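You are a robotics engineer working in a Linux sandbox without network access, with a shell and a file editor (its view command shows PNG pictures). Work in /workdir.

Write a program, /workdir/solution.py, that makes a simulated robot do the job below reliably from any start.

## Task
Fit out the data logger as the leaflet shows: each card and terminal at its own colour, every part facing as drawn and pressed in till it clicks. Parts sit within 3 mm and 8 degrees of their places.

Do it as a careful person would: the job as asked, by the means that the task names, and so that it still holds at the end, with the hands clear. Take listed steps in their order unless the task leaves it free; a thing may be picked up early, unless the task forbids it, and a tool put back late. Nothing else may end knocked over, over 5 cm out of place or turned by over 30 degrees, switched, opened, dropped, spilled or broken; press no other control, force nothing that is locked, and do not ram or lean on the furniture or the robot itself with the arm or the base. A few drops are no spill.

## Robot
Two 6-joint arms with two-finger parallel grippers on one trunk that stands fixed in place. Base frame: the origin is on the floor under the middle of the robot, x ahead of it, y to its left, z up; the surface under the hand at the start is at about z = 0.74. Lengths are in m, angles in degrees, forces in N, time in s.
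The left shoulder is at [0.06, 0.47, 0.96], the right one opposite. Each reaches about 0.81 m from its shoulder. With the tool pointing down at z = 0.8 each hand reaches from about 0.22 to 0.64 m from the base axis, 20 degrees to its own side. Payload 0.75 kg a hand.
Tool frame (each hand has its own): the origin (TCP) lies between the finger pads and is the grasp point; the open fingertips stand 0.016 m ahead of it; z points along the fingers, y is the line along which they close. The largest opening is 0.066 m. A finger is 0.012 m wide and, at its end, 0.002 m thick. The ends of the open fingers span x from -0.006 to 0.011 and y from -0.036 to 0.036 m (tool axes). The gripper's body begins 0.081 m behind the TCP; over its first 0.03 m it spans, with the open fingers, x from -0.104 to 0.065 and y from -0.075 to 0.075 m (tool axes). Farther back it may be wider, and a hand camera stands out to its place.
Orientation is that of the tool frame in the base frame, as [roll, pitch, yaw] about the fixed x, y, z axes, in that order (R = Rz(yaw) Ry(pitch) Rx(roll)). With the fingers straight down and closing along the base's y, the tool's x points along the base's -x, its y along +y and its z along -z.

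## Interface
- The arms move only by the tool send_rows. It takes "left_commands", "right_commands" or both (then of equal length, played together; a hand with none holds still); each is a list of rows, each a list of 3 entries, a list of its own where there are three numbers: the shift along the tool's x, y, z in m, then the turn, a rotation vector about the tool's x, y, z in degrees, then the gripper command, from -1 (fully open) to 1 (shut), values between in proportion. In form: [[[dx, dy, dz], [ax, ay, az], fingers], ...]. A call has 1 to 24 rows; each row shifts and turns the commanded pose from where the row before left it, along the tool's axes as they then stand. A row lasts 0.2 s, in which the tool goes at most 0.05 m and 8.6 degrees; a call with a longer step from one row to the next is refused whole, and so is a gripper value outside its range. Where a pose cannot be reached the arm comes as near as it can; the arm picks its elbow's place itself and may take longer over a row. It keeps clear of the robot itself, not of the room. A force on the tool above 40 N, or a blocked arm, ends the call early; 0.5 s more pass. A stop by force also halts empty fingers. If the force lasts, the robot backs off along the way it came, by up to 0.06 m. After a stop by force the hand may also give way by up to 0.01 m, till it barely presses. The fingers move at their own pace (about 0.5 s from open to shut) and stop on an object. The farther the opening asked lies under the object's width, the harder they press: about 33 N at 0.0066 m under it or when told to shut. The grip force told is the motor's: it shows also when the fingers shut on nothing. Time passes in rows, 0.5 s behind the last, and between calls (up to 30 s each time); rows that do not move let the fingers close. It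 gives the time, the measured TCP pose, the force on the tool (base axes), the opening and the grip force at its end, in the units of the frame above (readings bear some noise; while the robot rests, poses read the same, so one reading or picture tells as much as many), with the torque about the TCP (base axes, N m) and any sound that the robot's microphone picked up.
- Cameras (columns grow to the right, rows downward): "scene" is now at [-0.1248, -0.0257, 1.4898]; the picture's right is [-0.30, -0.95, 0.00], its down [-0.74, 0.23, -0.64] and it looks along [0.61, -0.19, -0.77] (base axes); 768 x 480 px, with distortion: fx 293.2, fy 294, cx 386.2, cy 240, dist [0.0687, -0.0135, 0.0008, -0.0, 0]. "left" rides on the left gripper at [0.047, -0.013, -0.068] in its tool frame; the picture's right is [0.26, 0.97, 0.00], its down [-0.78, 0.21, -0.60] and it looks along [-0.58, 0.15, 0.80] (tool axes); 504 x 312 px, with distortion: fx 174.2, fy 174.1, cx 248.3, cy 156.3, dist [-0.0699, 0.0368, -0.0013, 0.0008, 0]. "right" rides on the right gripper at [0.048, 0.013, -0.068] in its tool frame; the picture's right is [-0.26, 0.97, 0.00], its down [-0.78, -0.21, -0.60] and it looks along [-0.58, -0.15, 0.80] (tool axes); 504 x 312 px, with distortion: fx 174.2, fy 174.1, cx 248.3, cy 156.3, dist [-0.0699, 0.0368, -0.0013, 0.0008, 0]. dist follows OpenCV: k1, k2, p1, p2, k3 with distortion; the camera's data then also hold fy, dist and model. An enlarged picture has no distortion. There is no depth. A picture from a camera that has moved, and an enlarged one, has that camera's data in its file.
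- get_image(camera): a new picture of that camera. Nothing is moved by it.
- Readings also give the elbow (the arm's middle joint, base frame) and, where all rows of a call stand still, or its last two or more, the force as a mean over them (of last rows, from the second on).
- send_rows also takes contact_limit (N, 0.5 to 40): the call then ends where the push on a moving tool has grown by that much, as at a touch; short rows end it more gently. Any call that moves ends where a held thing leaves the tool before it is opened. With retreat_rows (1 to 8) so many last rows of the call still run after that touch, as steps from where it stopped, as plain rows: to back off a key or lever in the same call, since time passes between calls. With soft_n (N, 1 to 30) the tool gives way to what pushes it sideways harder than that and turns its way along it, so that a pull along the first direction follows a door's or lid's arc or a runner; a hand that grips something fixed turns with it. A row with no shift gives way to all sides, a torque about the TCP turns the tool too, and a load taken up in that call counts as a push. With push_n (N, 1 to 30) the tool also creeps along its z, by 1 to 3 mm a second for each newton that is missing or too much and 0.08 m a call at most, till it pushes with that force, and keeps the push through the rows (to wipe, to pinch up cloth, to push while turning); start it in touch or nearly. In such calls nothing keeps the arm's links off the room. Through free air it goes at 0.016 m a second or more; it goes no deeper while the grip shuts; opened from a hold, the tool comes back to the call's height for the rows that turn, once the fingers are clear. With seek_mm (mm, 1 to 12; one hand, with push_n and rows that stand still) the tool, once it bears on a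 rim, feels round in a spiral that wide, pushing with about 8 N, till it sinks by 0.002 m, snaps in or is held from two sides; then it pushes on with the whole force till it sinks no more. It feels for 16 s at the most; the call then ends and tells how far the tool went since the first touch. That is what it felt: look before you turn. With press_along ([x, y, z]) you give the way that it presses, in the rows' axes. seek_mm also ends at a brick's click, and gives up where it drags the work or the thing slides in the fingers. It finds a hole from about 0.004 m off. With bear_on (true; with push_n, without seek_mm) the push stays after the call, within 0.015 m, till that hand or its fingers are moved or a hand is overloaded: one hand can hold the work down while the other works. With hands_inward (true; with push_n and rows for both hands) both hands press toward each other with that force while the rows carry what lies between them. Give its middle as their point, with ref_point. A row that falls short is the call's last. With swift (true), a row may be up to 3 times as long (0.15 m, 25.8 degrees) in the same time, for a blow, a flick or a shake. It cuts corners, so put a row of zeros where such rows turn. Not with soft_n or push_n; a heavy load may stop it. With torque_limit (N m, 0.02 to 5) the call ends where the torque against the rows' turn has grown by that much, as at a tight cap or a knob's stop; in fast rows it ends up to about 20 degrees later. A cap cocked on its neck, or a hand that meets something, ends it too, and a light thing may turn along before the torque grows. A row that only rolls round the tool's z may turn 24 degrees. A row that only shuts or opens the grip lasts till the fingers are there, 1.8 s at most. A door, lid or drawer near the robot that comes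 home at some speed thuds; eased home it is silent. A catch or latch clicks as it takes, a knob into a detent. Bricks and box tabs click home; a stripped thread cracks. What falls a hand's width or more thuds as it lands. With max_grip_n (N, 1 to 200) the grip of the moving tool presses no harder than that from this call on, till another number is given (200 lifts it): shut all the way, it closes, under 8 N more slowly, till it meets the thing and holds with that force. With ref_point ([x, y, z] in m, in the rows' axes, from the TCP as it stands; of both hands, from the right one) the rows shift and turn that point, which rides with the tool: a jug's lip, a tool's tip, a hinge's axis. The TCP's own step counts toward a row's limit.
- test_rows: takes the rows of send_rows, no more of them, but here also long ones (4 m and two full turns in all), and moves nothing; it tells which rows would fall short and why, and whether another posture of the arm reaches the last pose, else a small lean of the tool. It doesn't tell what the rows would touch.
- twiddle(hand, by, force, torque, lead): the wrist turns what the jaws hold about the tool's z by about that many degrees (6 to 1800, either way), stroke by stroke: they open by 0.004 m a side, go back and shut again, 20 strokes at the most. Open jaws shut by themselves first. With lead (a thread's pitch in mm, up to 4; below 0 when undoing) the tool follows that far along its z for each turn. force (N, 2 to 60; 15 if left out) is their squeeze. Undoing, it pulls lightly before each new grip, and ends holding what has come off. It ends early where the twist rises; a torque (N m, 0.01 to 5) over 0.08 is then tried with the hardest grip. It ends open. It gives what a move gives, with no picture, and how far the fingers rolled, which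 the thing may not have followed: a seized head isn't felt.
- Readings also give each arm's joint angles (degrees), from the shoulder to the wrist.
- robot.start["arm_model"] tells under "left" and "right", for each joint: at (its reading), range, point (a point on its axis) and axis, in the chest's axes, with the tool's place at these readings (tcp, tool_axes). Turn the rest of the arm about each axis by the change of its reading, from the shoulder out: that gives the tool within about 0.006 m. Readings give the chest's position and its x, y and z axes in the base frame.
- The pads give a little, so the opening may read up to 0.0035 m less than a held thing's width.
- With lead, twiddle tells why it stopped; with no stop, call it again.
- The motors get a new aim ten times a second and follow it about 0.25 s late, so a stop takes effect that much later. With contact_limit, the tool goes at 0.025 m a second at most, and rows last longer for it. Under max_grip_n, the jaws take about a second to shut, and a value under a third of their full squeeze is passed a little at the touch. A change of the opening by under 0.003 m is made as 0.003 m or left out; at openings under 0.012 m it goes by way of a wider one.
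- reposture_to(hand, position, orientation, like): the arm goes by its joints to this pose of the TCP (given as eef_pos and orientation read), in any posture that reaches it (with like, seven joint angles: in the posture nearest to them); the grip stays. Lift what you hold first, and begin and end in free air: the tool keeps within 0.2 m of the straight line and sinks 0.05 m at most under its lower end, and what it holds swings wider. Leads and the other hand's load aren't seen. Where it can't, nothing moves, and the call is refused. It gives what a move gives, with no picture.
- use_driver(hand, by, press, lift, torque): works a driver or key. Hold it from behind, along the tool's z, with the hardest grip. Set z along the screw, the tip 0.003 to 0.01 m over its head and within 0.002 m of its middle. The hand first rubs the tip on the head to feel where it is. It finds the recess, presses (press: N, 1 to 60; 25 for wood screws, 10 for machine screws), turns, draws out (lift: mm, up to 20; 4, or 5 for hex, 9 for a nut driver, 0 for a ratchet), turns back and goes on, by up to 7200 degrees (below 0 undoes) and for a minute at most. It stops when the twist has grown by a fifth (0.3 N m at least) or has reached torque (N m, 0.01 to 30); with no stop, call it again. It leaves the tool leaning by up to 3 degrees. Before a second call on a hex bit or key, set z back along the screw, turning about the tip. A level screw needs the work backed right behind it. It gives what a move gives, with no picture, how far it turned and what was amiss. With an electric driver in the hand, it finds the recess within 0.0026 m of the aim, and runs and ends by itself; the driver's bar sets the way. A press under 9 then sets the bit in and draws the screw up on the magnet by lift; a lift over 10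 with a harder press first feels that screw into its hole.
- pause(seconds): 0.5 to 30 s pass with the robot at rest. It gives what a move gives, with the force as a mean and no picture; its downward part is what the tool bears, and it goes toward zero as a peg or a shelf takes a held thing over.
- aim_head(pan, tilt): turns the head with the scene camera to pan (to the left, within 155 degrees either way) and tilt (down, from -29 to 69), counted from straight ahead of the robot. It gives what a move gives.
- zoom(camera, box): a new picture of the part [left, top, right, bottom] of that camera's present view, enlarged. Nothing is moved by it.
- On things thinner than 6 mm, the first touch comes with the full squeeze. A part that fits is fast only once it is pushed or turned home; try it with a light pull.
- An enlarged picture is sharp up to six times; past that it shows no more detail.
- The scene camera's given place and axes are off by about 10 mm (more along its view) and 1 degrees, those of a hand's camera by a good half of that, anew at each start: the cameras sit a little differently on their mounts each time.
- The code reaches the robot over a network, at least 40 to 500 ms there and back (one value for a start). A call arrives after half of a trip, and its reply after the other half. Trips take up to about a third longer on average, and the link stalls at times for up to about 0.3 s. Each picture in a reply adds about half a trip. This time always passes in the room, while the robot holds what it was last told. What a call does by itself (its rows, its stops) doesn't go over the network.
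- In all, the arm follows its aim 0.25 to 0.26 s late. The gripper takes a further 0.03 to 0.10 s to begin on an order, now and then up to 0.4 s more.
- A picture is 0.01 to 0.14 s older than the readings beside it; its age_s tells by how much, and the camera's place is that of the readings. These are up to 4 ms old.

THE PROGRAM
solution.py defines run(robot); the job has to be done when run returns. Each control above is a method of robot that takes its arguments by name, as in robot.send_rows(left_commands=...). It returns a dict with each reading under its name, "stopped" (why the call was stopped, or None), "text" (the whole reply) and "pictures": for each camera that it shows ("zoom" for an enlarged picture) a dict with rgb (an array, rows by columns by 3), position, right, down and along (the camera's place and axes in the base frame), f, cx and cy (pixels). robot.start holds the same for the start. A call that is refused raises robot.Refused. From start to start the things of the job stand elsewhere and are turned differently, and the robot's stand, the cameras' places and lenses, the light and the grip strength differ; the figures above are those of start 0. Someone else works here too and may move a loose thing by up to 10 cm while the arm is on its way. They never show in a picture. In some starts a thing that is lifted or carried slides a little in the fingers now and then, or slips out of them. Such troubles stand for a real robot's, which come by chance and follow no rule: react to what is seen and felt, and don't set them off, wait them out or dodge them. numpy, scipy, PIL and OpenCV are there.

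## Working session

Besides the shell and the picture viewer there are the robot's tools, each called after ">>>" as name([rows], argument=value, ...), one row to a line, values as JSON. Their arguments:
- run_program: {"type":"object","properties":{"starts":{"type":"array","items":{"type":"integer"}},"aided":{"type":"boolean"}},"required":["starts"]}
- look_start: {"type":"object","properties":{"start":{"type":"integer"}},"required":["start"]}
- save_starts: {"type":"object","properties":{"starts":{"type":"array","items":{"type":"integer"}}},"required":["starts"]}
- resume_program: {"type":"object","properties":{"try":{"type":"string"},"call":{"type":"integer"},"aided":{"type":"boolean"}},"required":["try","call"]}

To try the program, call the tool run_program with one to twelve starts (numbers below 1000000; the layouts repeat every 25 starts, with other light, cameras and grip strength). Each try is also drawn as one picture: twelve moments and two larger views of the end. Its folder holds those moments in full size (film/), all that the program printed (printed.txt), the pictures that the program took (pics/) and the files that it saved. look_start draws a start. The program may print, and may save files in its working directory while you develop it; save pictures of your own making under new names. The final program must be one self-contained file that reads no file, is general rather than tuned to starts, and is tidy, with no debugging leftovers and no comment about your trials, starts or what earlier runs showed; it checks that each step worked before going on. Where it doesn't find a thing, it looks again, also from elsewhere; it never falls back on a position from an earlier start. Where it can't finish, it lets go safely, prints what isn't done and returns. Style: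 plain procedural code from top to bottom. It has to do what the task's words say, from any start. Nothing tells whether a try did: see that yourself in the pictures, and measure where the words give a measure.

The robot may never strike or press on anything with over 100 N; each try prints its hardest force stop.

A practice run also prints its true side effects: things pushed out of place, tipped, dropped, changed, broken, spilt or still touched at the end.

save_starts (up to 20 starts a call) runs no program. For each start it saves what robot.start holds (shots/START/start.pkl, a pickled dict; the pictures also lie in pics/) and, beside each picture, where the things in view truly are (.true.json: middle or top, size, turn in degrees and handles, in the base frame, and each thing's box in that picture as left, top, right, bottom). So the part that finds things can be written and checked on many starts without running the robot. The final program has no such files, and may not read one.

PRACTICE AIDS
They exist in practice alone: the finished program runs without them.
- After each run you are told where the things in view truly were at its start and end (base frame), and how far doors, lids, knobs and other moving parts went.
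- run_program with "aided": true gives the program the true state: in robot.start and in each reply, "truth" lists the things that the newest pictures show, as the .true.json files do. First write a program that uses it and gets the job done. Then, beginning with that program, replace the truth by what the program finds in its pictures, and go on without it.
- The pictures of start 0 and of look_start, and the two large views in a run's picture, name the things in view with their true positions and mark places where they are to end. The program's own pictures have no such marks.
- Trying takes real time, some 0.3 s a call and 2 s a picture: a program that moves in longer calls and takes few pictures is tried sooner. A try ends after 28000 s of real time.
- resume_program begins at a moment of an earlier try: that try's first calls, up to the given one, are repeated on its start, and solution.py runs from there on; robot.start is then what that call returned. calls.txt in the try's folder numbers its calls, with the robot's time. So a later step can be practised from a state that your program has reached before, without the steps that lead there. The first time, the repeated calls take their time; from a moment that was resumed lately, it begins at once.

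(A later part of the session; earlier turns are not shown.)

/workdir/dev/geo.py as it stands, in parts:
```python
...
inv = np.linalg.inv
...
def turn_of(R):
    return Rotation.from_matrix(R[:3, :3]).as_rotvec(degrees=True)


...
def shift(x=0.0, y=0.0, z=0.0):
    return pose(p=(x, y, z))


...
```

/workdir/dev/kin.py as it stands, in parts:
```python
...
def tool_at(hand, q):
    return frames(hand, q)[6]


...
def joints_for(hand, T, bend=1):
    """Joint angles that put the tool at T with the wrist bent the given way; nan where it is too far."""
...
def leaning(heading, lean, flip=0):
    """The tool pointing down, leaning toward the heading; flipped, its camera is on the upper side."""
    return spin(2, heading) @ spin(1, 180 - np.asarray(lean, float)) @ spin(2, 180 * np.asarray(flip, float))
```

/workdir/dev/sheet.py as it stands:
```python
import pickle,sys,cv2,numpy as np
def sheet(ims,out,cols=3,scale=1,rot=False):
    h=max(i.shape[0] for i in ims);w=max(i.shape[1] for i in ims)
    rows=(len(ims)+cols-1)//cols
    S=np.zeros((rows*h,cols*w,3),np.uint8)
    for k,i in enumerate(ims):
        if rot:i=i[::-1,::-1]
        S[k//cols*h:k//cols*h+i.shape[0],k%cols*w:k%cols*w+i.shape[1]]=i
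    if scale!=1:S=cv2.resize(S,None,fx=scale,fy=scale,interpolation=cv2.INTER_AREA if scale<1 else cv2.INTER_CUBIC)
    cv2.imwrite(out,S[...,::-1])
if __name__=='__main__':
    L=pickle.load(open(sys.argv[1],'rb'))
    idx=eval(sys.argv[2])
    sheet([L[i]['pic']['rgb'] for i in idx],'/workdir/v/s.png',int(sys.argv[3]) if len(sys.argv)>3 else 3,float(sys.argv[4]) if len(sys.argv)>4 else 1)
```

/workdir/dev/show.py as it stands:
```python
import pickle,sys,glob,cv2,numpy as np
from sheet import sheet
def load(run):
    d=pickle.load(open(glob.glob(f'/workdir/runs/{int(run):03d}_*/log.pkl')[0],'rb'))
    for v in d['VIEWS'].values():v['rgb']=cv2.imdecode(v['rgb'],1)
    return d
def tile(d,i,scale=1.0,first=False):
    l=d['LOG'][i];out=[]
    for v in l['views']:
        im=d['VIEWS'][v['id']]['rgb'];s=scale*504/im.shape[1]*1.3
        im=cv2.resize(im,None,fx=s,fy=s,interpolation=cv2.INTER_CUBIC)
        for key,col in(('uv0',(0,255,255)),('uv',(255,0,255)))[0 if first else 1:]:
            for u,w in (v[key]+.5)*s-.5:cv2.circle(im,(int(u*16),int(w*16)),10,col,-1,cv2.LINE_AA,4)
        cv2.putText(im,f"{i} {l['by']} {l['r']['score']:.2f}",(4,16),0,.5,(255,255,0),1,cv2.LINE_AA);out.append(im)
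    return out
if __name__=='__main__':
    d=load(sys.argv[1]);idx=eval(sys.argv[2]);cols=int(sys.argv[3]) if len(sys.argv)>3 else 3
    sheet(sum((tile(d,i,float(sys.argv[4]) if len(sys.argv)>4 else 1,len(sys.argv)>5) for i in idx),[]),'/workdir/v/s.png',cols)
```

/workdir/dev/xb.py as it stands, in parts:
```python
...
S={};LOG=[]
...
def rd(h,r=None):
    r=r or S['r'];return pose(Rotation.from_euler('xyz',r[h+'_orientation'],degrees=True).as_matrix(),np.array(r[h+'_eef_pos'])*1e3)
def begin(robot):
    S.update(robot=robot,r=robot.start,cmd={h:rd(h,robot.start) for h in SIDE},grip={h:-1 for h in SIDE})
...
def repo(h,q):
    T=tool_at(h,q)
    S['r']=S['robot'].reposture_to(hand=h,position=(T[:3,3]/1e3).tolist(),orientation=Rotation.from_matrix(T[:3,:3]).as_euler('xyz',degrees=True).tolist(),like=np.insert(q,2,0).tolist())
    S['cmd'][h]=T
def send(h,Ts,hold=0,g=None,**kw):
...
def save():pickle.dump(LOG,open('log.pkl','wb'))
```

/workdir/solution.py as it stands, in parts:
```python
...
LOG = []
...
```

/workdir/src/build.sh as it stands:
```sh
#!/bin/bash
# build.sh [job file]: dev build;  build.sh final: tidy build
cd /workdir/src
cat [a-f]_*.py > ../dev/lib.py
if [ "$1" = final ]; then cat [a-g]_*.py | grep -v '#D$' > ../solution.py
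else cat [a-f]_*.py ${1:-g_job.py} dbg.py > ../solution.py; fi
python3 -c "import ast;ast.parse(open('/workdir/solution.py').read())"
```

```bash
cd /workdir; grep -v '^\.$' runs/011_start0/printed.txt
```

```text
  mount left [-3.9  5.7 10.8 -0.2  0.   0.2] 0.93
  mount right [-1.1  8.5 -9.2 -0.1 -0.  -0. ] 0.93
   [0]   [1]  chassis [542.1 -55.5 750. ] [-0.3  0.2 -0.5] 0.67
  travel left [  45.   26.   89.  -38.   28. -128.] lift 0 short 0
   [2]  bearings left [-12.1  -6.4   3.1  -0.2  -2.4  -1.7] 0.58 prior [15.9 18.9 22.1  3.5  2.7  3. ]
    error [-0.5  0.1  0.2  2.9  1.5 -1.2 13.8 -0.5  3.5]
  plan power card 2.3 0.7 home
left [[  0.74   0.     0.67 -18.64]
 [  0.    -1.     0.    -0.  ]
 [  0.67   0.    -0.74  72.15]
 [  0.     0.     0.     1.  ]]
  travel left [ 47.  34.  90. -57.  35. -93.] lift 0 short 0
   [3]  bearings left [-0.3 -0.5 -0.3 -0.1  0.4 -0.1] 0.63 prior [1.9 2.1 2.8 0.6 0.6 0.5]
    error [-0.1  0.2 -0.1  2.3  2.  -0.5 14.6  2.4  2.8]
    miss [0.9 1.4 0.1] [0.4 0.2 0.2] lead [ 0.3 -1.2 -0.5 -0.2  0.2  0.3]
    miss [ 0.3 -1.1  0.3] [-0.1 -0.1  0.1] lead [ 0.2 -1.3 -0.3 -0.3  0.   0.3]
    miss [-1.1  0.2 -1. ] [0.1 0.1 0.1] lead [ 0.1 -1.4 -0.3 -0.3 -0.1  0. ]
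    miss [-0.1 -1.2  0.4] [-0.1  0.2 -0.4] lead [ 0.1 -1.3 -0.3 -0.7  0.2  0.8]
    miss [-0.9  1.2 -0.5] [-0.1 -0.1  0.2] lead [ 0.1 -1.2 -0.7 -0.1  0.3 -0.2]
    miss [ 1.3 -0.2  1.7] [ 0.1 -0.3  0.1] lead [ 0.1 -1.1 -0.5 -0.  -0.1 -0.1]
    miss [ 0.3 -1.4 -0.3] [ 0.  -0.1 -0.2] lead [-0.  -1.3 -0.2  0.2 -0.1 -0.2]
    miss [-1.1  0.2 -1.3] [ 0.1  0.5 -0.1] lead [ 0.  -1.4 -0.2 -0.5 -0.   0.4]
    miss [-0.9 -0.3  0.3] [-0.3  0.2  0. ] lead [ 0.  -1.2 -0.4 -0.8  0.2  0.4]
    miss [ 0.2 -0.4  1.1] [-0.2 -0.5  0.3] lead [-0.1 -1.1 -0.6  0.1  0.1 -0.6]
   [4]  bearings left [ 0.  -0.1  0.1  0.  -0.  -0. ] 0.64 prior [1.1 1.3 1.5 0.4 0.3 0.4]
    error [-0.1  0.3 -0.1  2.3  1.9 -0.5 14.6  2.3  3. ]
    miss [ 0.5 -0.2  0.3] [ 0.1 -0.1 -0.2] lead [-0.1 -1.1 -0.5  0.2  0.1 -0.4]
width 13.0 [-3.6  4.5  2.5]
   [5]  bearings left [ 0.   0.2 -0.3  0.  -0.   0. ] 0.64 prior [0.5 0.6 0.7 0.2 0.2 0.2]
    error [-0.1  0.2 -0.   2.3  1.9 -0.5 14.7  1.8  3.1]
   [6]  held [ 1.8  0.2 -0.2  1.  -0.5  1. ] 0.72
card [ -0.83 182.33   1.3 ] [ 1.48  0.62 -0.1 ]
lift [ 5.  -5.6 -3.2] 13.0 [-0.18  1.79  9.97]
lift [ 4.8 -3.3 -3.4] 12.7 [-0.39  2.48 20.95]
lift [ 1.4 -0.8 -4.5] 12.7 [-0.21  1.66 41.27]
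  travel left [  54.   51.   49.  -42.   55. -111.] lift 10 short 0
   [7]  bearings left [-0.5  0.2 -0.5  0.1  0.   0.1] 0.62 prior [3.4 2.3 3.3 0.6 0.6 0.6]
    error [-0.3  0.1 -0.   2.5  1.8 -0.7 14.2  1.3  2.9]
   [8]  held [-0.2 -0.   0.9 -1.4  2.1 -0.4] 0.66
    miss [ 0.8  0.5 -0.7] [ 0.1 -0.3 -0.2] lead [-0.2 -0.9 -1.7  0.7  0.7 -1.1]
    miss [ 0.5 -1.2  1. ] [-0.2  0.1 -0.4] lead [-0.  -0.9 -1.4  0.2  0.8 -0.4]
    miss [-0.6  0.9 -2.2] [0.2 0.4 0.2] lead [ 0.  -1.4 -0.9 -0.1  0.3 -0.3]
    miss [-1.8  1.4 -1.8] [0.2 0.3 0.1] lead [-0.  -1.4 -1.4 -0.2  0.4 -0.4]
    miss [ 1.4 -1.5  3.8] [-0.3 -0.4  0.2] lead [-0.1 -1.2 -0.6 -0.2 -0.1 -0.3]
   [9]  bearings left [-0.3  0.3  0.1  0.  -0.  -0. ] 0.61 prior [1.  1.1 1.4 0.3 0.3 0.3]
    error [-0.3 -0.   0.2  2.5  1.7 -0.7 14.8  0.6  2.5]
   [10]  held [ 0.1  0.  -0.1 -0.   0.5 -0.1] 0.66
    miss [-0.9 -0.3  0.1] [ 0.1 -0.  -0.2] lead [-0.2 -1.1 -1.  -0.1  0.  -0.4]
    miss [0.3 1.1 0. ] [ 0.1 -0.  -0. ] lead [-0.1 -0.9 -1.2  0.   0.1 -0.4]
    miss [ 1.5 -0.8  0.1] [-0.  -0.1 -0.1] lead [-0.1 -1.3 -0.6  0.1 -0.  -0.2]
    miss [-0.2 -0.  -1.5] [0.1 0.3 0.1] lead [-0.  -1.7 -0.2 -0.2 -0.2 -0. ]
    miss [-2.   1.3 -2.9] [ 0.1  0.3 -0.2] lead [-0.  -1.3 -1.2 -0.2  0.6 -0.3]
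   [11]  bearings left [-0.1  0.1  0.2  0.  -0.   0. ] 0.59 prior [0.9 0.9 1.2 0.3 0.3 0.3]
    error [-0.3 -0.   0.2  2.5  1.7 -0.7 14.8  0.4  2.3]
   [12]  held [ 0.1 -0.1 -0.4  0.2 -1.1  0.4] 0.65
    miss [-1.1  1.3 -1.1] [ 0.3  0.4 -0. ] lead [ 0.  -1.4 -1.3 -0.5  0.5  0. ]
    miss [1.3 1.6 0.3] [ 0.2 -0.2  0.3] lead [ 0.1 -1.4 -1.2 -0.1  0.2 -0.3]
    miss [ 0.1 -0.2  0.3] [ 0.  -0.  -0.1] lead [ 0.1 -1.4 -1.2 -0.1  0.3 -0.1]
down 24 [0.3 0.  2.2] [ 1.51 -2.06 29.37] [-0.45 -0.28  0.02]
down 18 [ 0.5 -0.3  4.6] [ 1.89 -2.33 25.5 ] [-0.15 -0.59 -0.18]
down 10 [ 1.6 -3.  10. ] [ 5.13 -3.62 24.87] [-0.49 -1.43 -0.28]
down 5 [-2.6  2.2 10.2] [ 6.37 -4.31 24.85] [-0.9  -1.65 -0.07]
down 0 [-5.5  7.2 11.8] [ 7.54 -4.84 24.36] [-0.9  -1.96 -0.36]
load 0 [-6.   6.   0.8] [ 7.87 -4.96 24.78] [-0.83 -2.06 -0.39] 12.7 []
load 5 [-2.7  4.5  5.9] [ 7.41 -4.8  24.52] [-0.8  -2.17 -0.09] 12.7 []
load 10 [-4.1  3.6  9.3] [ 3.78 -4.87 21.67] [-0.39 -1.64 -0.18] 12.7 []
load 15 [-8.1  4.5 12.4] [-8.91 -7.72 10.  ] [ 0.39 -0.34 -0.62] 13.2 []
load 20 [ 5.9 -5.9 13.8] [-13.24  -4.95  -2.87] [ 0.78  0.75 -0.16] 12.7 []
load 25 [ 3.5 -0.2 23.5] [-13.33  -4.91  -3.16] [ 0.71  0.74 -0.13] 12.7 []
load 30 [ 8.8 -8.2 30.1] [-13.68  -4.77  -3.38] [0.64 0.85 0.01] 13.0 []
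   [13]  bearings left [ 0.3 -0.3 -0.3 -0.1  0.  -0. ] 0.57 prior [1.  1.1 1.5 0.3 0.3 0.3]
    error [-0.2 -0.   0.2  2.4  1.8 -0.6 15.   0.8  2.9]
   [14]  held [-0.3  0.3 -1.2 -1.3  2.3  2.1] 0.58
seated [-2.2  3.   1. ] [-13.03  -5.22  -1.47] [ 1.26 -1.7  -2.54]
  plan processor card inf inf home
cpu 6 pictures 13

Traceback (most recent call last):
  File "solution.py", line 949, in run
    _run(robot)
    ~~~~^^^^^^^
  File "solution.py", line 888, in run
    hand, grip, place, home = plan(part)
    ^^^^^^^^^^^^^^^^^^^^^^^
TypeError: cannot unpack non-iterable NoneType object
```

```bash
cd /workdir/src; sed -i "s/print('.\\\\n' \* 800)/print(' ' * 3500 + '.')/" dbg.py; tail -3 dbg.py; cd ../dev; python3 show.py 11 "[2,4,6,8,11,12,13,14,10]" 3
```

```text
        pickle.dump(dict(LOG=LOG, VIEWS=VIEWS, EXTRA=globals().get('EXTRA'), WORLD=WORLD), open('log.pkl', 'wb'))
        print('cpu', round(time.process_time() - t), 'pictures', len(VIEWS))
        print(' ' * 3500 + '.')
```

View /workdir/v/s.png

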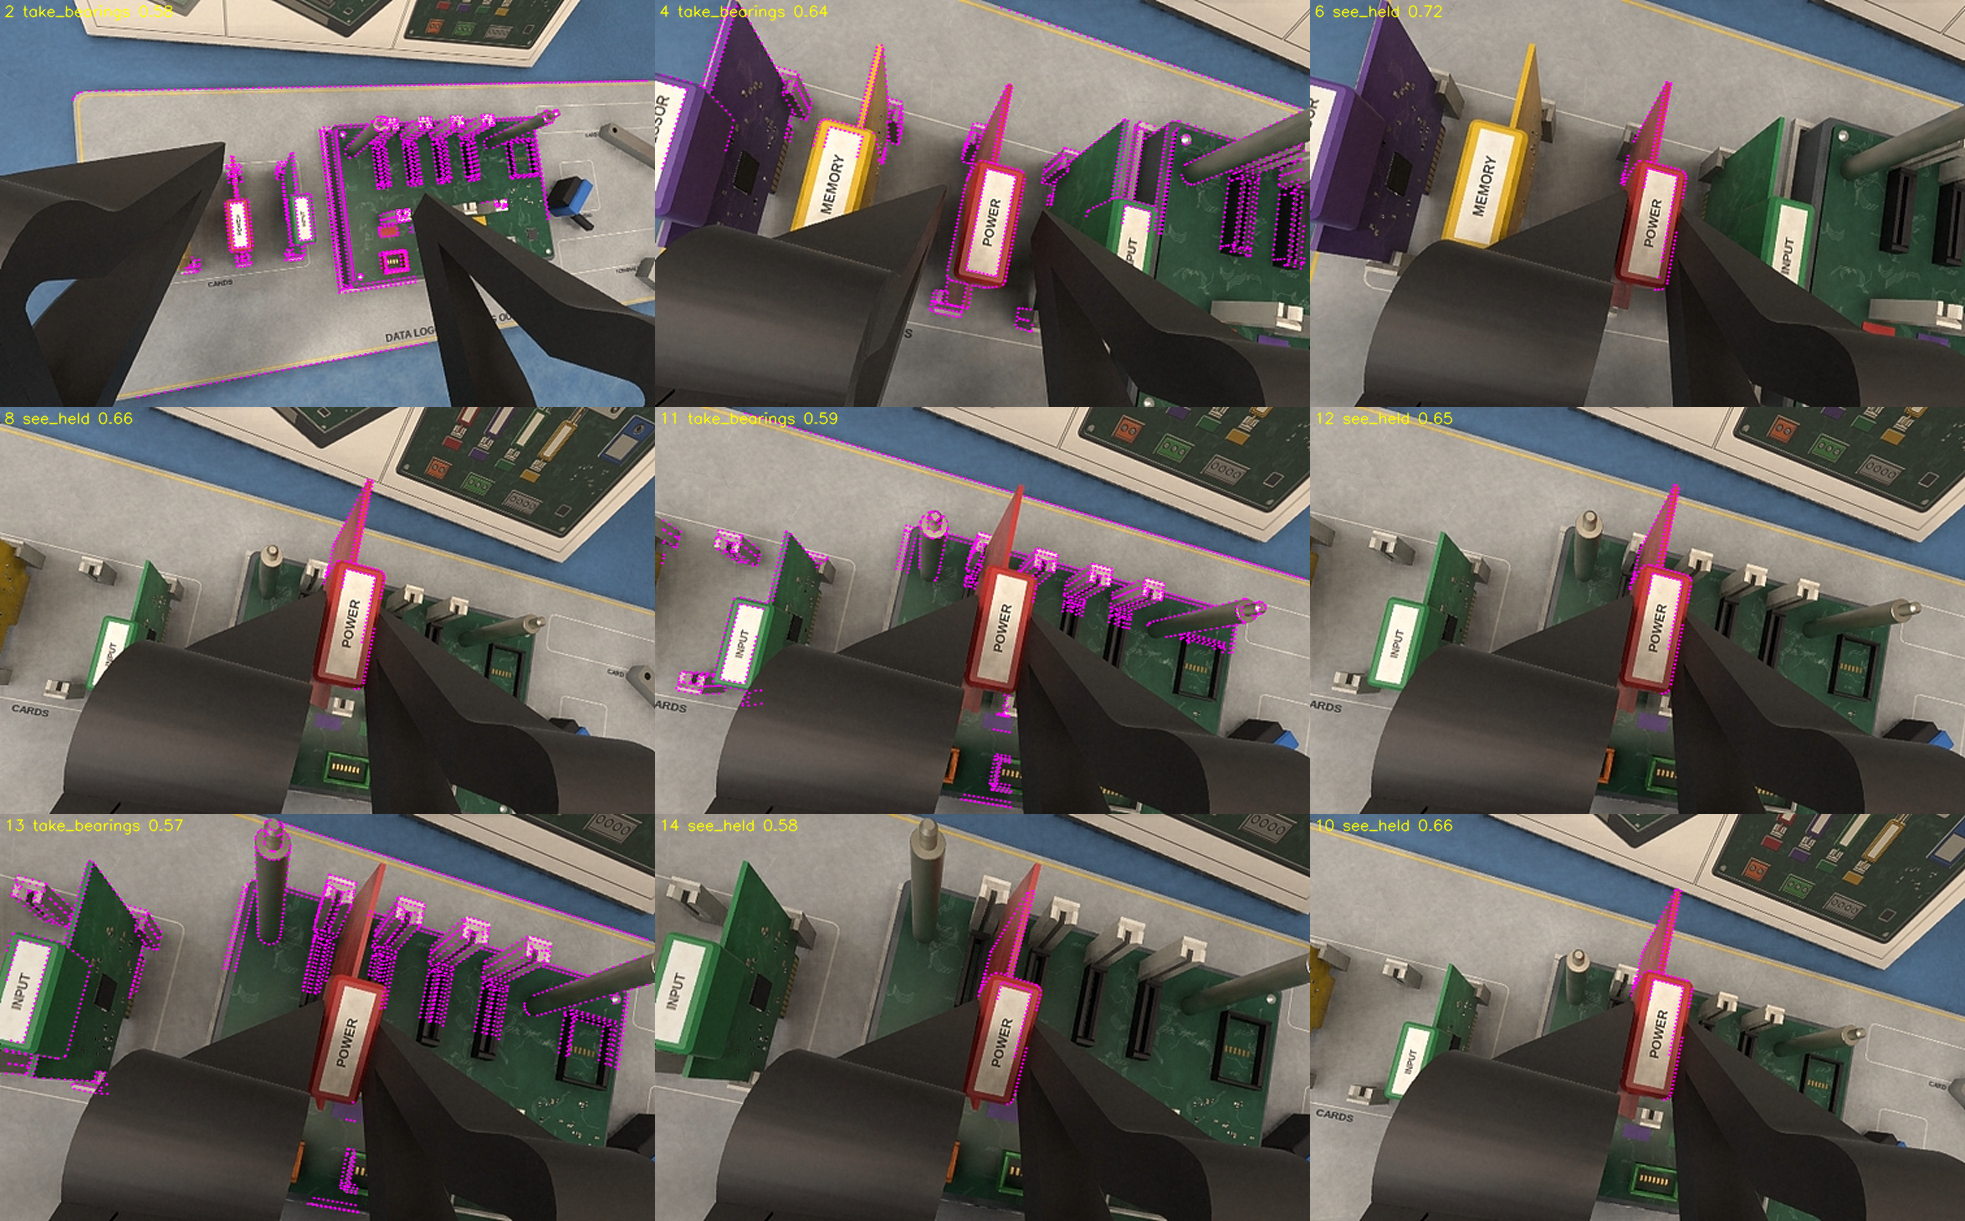

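```bash
cd /workdir/dev; cat > x4.py <<'EOF'
def run(robot):
    begin(robot)
    h='right'
    for P,ln in(((330,-330,900),0),((540,-20,900),48)):
        q0=joints_for(h,shift(*P)@leaning(0,ln));repo(h,q0);T0=tool_at(h,q0)
        def series(tag,f,n=14):
            X=[];D=[]
            for k in range(n):
                f(k);T=rd(h);X.append(np.r_[T[:3,3]-T0[:3,3],turn_of(T@inv(T0))]);D.append(joints_for(h,T)-q0)
            X=np.array(X)[2:];D=np.array(D)[2:];print(tag,'mean',X.mean(0),'sd',X.std(0),'q sd',D.std(0),'t',round(S['r']['t']));LOG.append((tag,X,D))
            if tag in('1e-4','0.1'):print(np.c_[X,D])
        series('1e-4',lambda k:send(h,[shift(1e-4*(k%2))@T0]))
        series('0.1',lambda k:send(h,[shift(0.1*(k%2))@T0]))
        series('0.1x6',lambda k:send(h,[shift(0.1*(j%2))@T0 for j in range(1,7)]))
        series('contact',lambda k:send(h,[shift(0.1*(k%2))@T0],contact_limit=40))
        series('repo',lambda k:repo(h,q0),8)
        series('down',lambda k:send(h,[shift(z=z)@T0 for z in(15,25,25,20,15,10,5,0)]),10)
        series('downslow',lambda k:(send(h,[shift(z=z)@T0 for z in(15,25,25)]),send(h,[shift(z=z)@T0 for z in(20,15,10,5,0)],contact_limit=40)),10)
        series('downfast',lambda k:(send(h,[shift(z=z)@T0 for z in(25,)]),send(h,[T0])),10)
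    save()
EOF
cat geo.py kin.py xb.py x4.py > ../solution.py; sed -i 's/^    save()$/    save();print(" "*3500+".")/' ../solution.py
```

```text
(no output)
```

>>> run_program(starts=[0])

```text
start 0: the program ran to its end; ended at 304 s after 230 calls; force stops 0; side effects: none; picture: runs/012_start0/film.png
truly, at the start (base frame, m): power card middle [0.543, 0.137, 0.785], turned -90.0 degrees; processor card middle [0.543, 0.217, 0.785], turned -90.0 degrees; input card middle [0.543, 0.097, 0.785], turned -90.0 degrees; memory card middle [0.543, 0.177, 0.785], turned -90.0 degrees; card retainer middle [0.563, -0.31, 0.753], turned -121.0 degrees; radio module middle [0.524, -0.189, 0.76], turned 52.0 degrees; two way terminal middle [0.266, -0.13, 0.746], turned -87.0 degrees; three way terminal middle [0.428, -0.148, 0.754], turned 142.0 degrees; four way terminal middle [0.443, -0.279, 0.754], turned 50.0 degrees; red work t-shirt middle [0.527, -0.512, 0.784], its own corners (two of the hem, then the upper outer ends) [[0.433, -0.52, 0.743], [0.537, -0.494, 0.742], [0.446, -0.637, 0.752], [0.459, -0.453, 0.741]], the middle of its top edge [0.636, -0.544, 0.744], 12% lying open; logger chassis middle [0.543, -0.045, 0.793], turned -90.0 degrees; logger assembly jig middle [0.535, -0.045, 0.755], turned -90.0 degrees; yellow bench cloth middle [0.738, 0.645, 0.764], its own corners [[0.802, 0.673, 0.742], [0.807, 0.585, 0.761], [0.679, 0.571, 0.754], [0.803, 0.756, 0.741]], 17% lying open
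truly, at the end (base frame, m): power card middle [0.543, 0.137, 0.785], turned -90.0 degrees; processor card middle [0.543, 0.217, 0.785], turned -90.0 degrees; input card middle [0.543, 0.097, 0.785], turned -90.0 degrees; memory card middle [0.543, 0.177, 0.785], turned -90.0 degrees; card retainer middle [0.563, -0.31, 0.753], turned -121.0 degrees; radio module middle [0.524, -0.189, 0.76], turned 52.0 degrees; two way terminal middle [0.266, -0.13, 0.746], turned -87.0 degrees; three way terminal middle [0.428, -0.148, 0.754], turned 142.0 degrees; four way terminal middle [0.443, -0.279, 0.754], turned 50.0 degrees; logger chassis middle [0.543, -0.045, 0.793], turned -90.0 degrees; logger assembly jig middle [0.535, -0.045, 0.755], turned -90.0 degrees; data logger leaflet middle [0.784, 0.025, 0.873], turned -94.0 degrees; yellow bench cloth middle [0.738, 0.645, 0.764], its own corners [[0.802, 0.673, 0.742], [0.807, 0.585, 0.761], [0.679, 0.571, 0.754], [0.803, 0.756, 0.741]], 17% lying open
                                                                                                                                                                                                                                                                                                                                                                                                                                                                                                                                                                                                                                                                                                                                                                                                                                                                                                                                                                                                                                                                                                                                                                                                                                                                                                                                                                                                                                   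                                                                                                                                                                                                                                                                                                                                                                                                                                                                                                                                                                                                                                                                                                                                                                                                                                                                                                                                                                                                                                                                                                                                                               .
```

```bash
cd /workdir; cat runs/012_start0/printed.txt | cut -c1-200
```

```text
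1e-4 mean [-2.13 -1.73 -6.14 -0.6   1.1   0.27] sd [0.4  0.05 0.05 0.   0.   0.05] q sd [0.04 0.06 0.07 0.   0.01 0.03] t 15
[[-1.5  -1.7  -6.1  -0.6   1.1   0.21 -0.13  1.07  0.1  -0.04  0.08 -0.32]
 [-1.6  -1.7  -6.1  -0.6   1.1   0.21 -0.12  1.05  0.12 -0.04  0.08 -0.31]
 [-1.7  -1.8  -6.2  -0.6   1.1   0.21 -0.13  1.04  0.16 -0.04  0.05 -0.32]
 [-1.8  -1.8  -6.2  -0.6   1.1   0.21 -0.12  1.03  0.18 -0.04  0.05 -0.31]
 [-1.9  -1.8  -6.2  -0.6   1.1   0.31 -0.11  1.01  0.2  -0.04  0.04 -0.4 ]
 [-2.   -1.8  -6.2  -0.6   1.1   0.31 -0.11  1.    0.21 -0.04  0.04 -0.39]
 [-2.4  -1.7  -6.2  -0.6   1.1   0.31 -0.05  0.94  0.28 -0.04  0.03 -0.34]
 [-2.4  -1.7  -6.1  -0.6   1.1   0.31 -0.05  0.93  0.27 -0.04  0.05 -0.34]
 [-2.5  -1.7  -6.1  -0.6   1.1   0.31 -0.05  0.92  0.29 -0.04  0.05 -0.33]
 [-2.5  -1.7  -6.1  -0.6   1.1   0.31 -0.05  0.92  0.29 -0.04  0.05 -0.33]
 [-2.6  -1.7  -6.1  -0.6   1.1   0.31 -0.04  0.9   0.31 -0.04  0.04 -0.32]
 [-2.6  -1.7  -6.1  -0.6   1.1   0.31 -0.04  0.9   0.31 -0.04  0.04 -0.32]]
0.1 mean [-2.59 -1.59 -5.7  -0.51  1.01  0.3 ] sd [0.09 0.11 0.11 0.03 0.05 0.  ] q sd [0.02 0.04 0.03 0.03 0.04 0.03] t 28
[[-2.7  -1.7  -5.9  -0.6   1.1   0.31 -0.03  0.87  0.31 -0.04  0.08 -0.31]
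 [-2.7  -1.6  -5.8  -0.5   1.1   0.3  -0.07  0.83  0.32  0.06  0.05 -0.41]
 [-2.7  -1.6  -5.8  -0.5   1.    0.3  -0.04  0.78  0.38  0.01 -0.05 -0.35]
 [-2.7  -1.6  -5.7  -0.5   1.    0.3  -0.04  0.77  0.38  0.01 -0.03 -0.35]
 [-2.5  -1.5  -5.7  -0.5   1.    0.3  -0.04  0.81  0.33  0.01 -0.02 -0.35]
 [-2.5  -1.5  -5.7  -0.5   1.    0.3  -0.04  0.81  0.33  0.01 -0.02 -0.35]
 [-2.5  -1.5  -5.7  -0.5   1.    0.3  -0.04  0.81  0.33  0.01 -0.02 -0.35]
 [-2.6  -1.5  -5.7  -0.5   1.    0.3  -0.03  0.79  0.35  0.01 -0.02 -0.34]
 [-2.6  -1.5  -5.7  -0.5   1.    0.3  -0.03  0.79  0.35  0.01 -0.02 -0.34]
 [-2.6  -1.5  -5.7  -0.5   1.    0.3  -0.03  0.79  0.35  0.01 -0.02 -0.34]
 [-2.5  -1.8  -5.5  -0.5   1.    0.3  -0.09  0.76  0.34  0.01  0.02 -0.4 ]
 [-2.5  -1.8  -5.5  -0.5   0.9   0.3  -0.06  0.71  0.4  -0.04 -0.08 -0.34]]
0.1x6 mean [-2.41 -1.6  -4.87 -0.44  0.89  0.3 ] sd [0.09 0.06 0.17 0.05 0.03 0.  ] q sd [0.03 0.04 0.02 0.05 0.02 0.05] t 56
contact mean [-2.58 -1.53 -4.44 -0.41  0.83  0.3 ] sd [0.07 0.05 0.05 0.03 0.05 0.  ] q sd [0.02 0.02 0.02 0.03 0.05 0.03] t 69
repo mean [-2.68 -1.47 -4.4  -0.4   0.8   0.3 ] sd [0.04 0.05 0.   0.   0.   0.  ] q sd [0.01 0.01 0.01 0.   0.   0.01] t 77
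down mean [-0.43 -0.35 -0.14 -0.1   0.2   0.24] sd [0.47 0.54 0.23 0.   0.   0.05] q sd [0.08 0.09 0.13 0.   0.06 0.06] t 101
downslow mean [-0.14 -0.48  0.25 -0.1   0.2   0.2 ] sd [0.29 0.49 0.34 0.   0.   0.05] q sd [0.07 0.08 0.1  0.   0.07 0.06] t 132
downfast mean [-0.64  0.16  0.04 -0.1   0.2   0.21] sd [0.67 0.81 1.17 0.   0.   0.06] q sd [0.13 0.14 0.23 0.   0.25 0.08] t 151
1e-4 mean [ -2.9   -1.96 -11.52  -1.02   0.92   0.03] sd [0.24 0.13 0.04 0.   0.05 0.05] q sd [0.01 0.08 0.13 0.05 0.06 0.05] t 167
[[ -3.3   -2.2  -11.6   -1.02   0.99   0.09   0.08   0.48   0.87   0.24  -0.01  -0.11]
 [ -3.2   -2.1  -11.6   -1.02   0.99   0.09   0.08   0.51   0.8    0.26   0.01  -0.14]
 [ -3.1   -2.1  -11.5   -1.02   0.99   0.09   0.07   0.52   0.77   0.28   0.03  -0.17]
 [ -3.1   -2.   -11.5   -1.02   0.99   0.09   0.07   0.54   0.73   0.29   0.04  -0.19]
 [ -3.    -2.   -11.5   -1.02   0.89  -0.01   0.1    0.59   0.68   0.14   0.11  -0.01]
 [ -2.9   -2.   -11.5   -1.02   0.89  -0.01   0.09   0.61   0.65   0.15   0.11  -0.03]
 [ -2.9   -1.9  -11.5   -1.02   0.89  -0.01   0.1    0.63   0.61   0.16   0.13  -0.04]
 [ -2.8   -1.9  -11.5   -1.02   0.89  -0.01   0.09   0.65   0.58   0.17   0.13  -0.06]
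 [ -2.8   -1.9  -11.5   -1.02   0.89  -0.01   0.09   0.65   0.58   0.17   0.13  -0.06]
 [ -2.6   -1.8  -11.5   -1.02   0.89  -0.01   0.08   0.7    0.48   0.2    0.16  -0.11]
 [ -2.6   -1.8  -11.5   -1.02   0.89  -0.01   0.08   0.7    0.48   0.2    0.16  -0.11]
 [ -2.5   -1.8  -11.5   -1.02   0.89  -0.01   0.07   0.71   0.45   0.21   0.16  -0.13]]
0.1 mean [ -2.38  -1.92 -12.42  -0.98   0.89  -0.07] sd [0.04 0.09 0.45 0.04 0.   0.04] q sd [0.01 0.05 0.06 0.04 0.06 0.06] t 180
[[ -2.4   -1.7  -11.7   -1.02   0.89  -0.01   0.07   0.76   0.39   0.21   0.16  -0.14]
 [ -2.4   -1.8  -11.7   -0.88   0.89  -0.06   0.05   0.7    0.5    0.21   0.06   0.02]
 [ -2.4   -1.9  -11.9   -0.95   0.89  -0.13   0.07   0.77   0.41   0.18   0.19   0.03]
 [ -2.4   -1.9  -12.    -0.95   0.89  -0.03   0.05   0.72   0.53   0.17   0.06  -0.01]
 [ -2.4   -1.9  -12.4   -0.95   0.89  -0.03   0.05   0.75   0.55   0.15   0.03   0.04]
 [ -2.4   -1.9  -12.5   -0.95   0.89  -0.03   0.05   0.76   0.55   0.14   0.02   0.05]
 [ -2.4   -2.   -12.7   -0.95   0.89  -0.03   0.04   0.75   0.61   0.12  -0.02   0.09]
 [ -2.4   -2.   -12.8   -1.02   0.89  -0.11   0.07   0.84   0.47   0.11   0.13   0.07]
 [ -2.4   -2.   -12.8   -1.02   0.89  -0.11   0.07   0.84   0.47   0.11   0.13   0.07]
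 [ -2.4   -2.   -12.8   -1.02   0.89  -0.11   0.07   0.84   0.47   0.11   0.13   0.07]
 [ -2.3   -2.   -12.8   -1.02   0.89  -0.11   0.06   0.85   0.44   0.12   0.14   0.05]
 [ -2.3   -1.9  -12.9   -1.02   0.89  -0.11   0.06   0.88   0.41   0.12   0.14   0.05]]
0.1x6 mean [ -2.1   -1.98 -13.45  -0.97   0.89  -0.14] sd [0.17 0.15 0.22 0.03 0.   0.03] q sd [0.01 0.07 0.13 0.03 0.07 0.06] t 208
contact mean [ -2.28  -2.58 -14.95  -1.07   0.94  -0.21] sd [0.35 0.48 0.84 0.05 0.05 0.1 ] q sd [0.01 0.02 0.16 0.05 0.05 0.16] t 221
repo mean [ -2.25  -2.7  -15.33  -1.12   0.99  -0.23] sd [0.22 0.14 0.09 0.03 0.   0.04] q sd [0.02 0.04 0.09 0.04 0.05 0.05] t 229
down mean [-2.25 -0.86 -6.6  -0.59  0.65 -0.2 ] sd [0.23 0.42 0.88 0.1  0.07 0.08] q sd [0.01 0.13 0.19 0.06 0.1  0.13] t 253
downslow mean [-3.24 -1.55 -5.23 -0.55  0.62 -0.28] sd [0.53 0.38 0.87 0.08 0.07 0.03] q sd [0.04 0.11 0.23 0.08 0.09 0.12] t 284
downfast mean [-4.33 -0.33 -5.31 -0.58  0.67 -0.15] sd [0.64 0.82 1.92 0.14 0.11 0.07] q sd [0.02 0.18 0.54 0.18 0.24 0.32] t 304
                                                                                                                                                                                                        
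```

```bash
cd /workdir; ls; ls src dev runs; wc -l src/*; cat build.sh
```

```text
dev
pics
runs
shots
solution.py
src
start0
v
dev:
base0.py
c1.py
c2.py
c3.py
dv.py
e1.py
e2.py
e3.py
e4.py
f0.pkl
g0.pkl
geo.py
groups.pkl
kin.py
kin0.py
lib.py
lib0.py
m1.py
m2.py
m3.py
m4.pkl
m4.py
m5.py
m6.py
sheet.py
show.py
tri0.py
x1.py
x2.py
x3.py
x4.py
xb.py

runs:
002_start1
003_start0
004_start0
005_start0
006_start0
007_start0
008_start0
009_start0
010_start0
011_start0
012_start0

src:
a_shapes.py
b_things.py
build.sh
c_vision.py
d_arms.py
dbg.py
e_see.py
f_plan.py
t1.py
  145 src/a_shapes.py
  113 src/b_things.py
    7 src/build.sh
  159 src/c_vision.py
  187 src/d_arms.py
   31 src/dbg.py
  120 src/e_see.py
  143 src/f_plan.py
   57 src/t1.py
  962 totalcat: build.sh: No such file or directory
```

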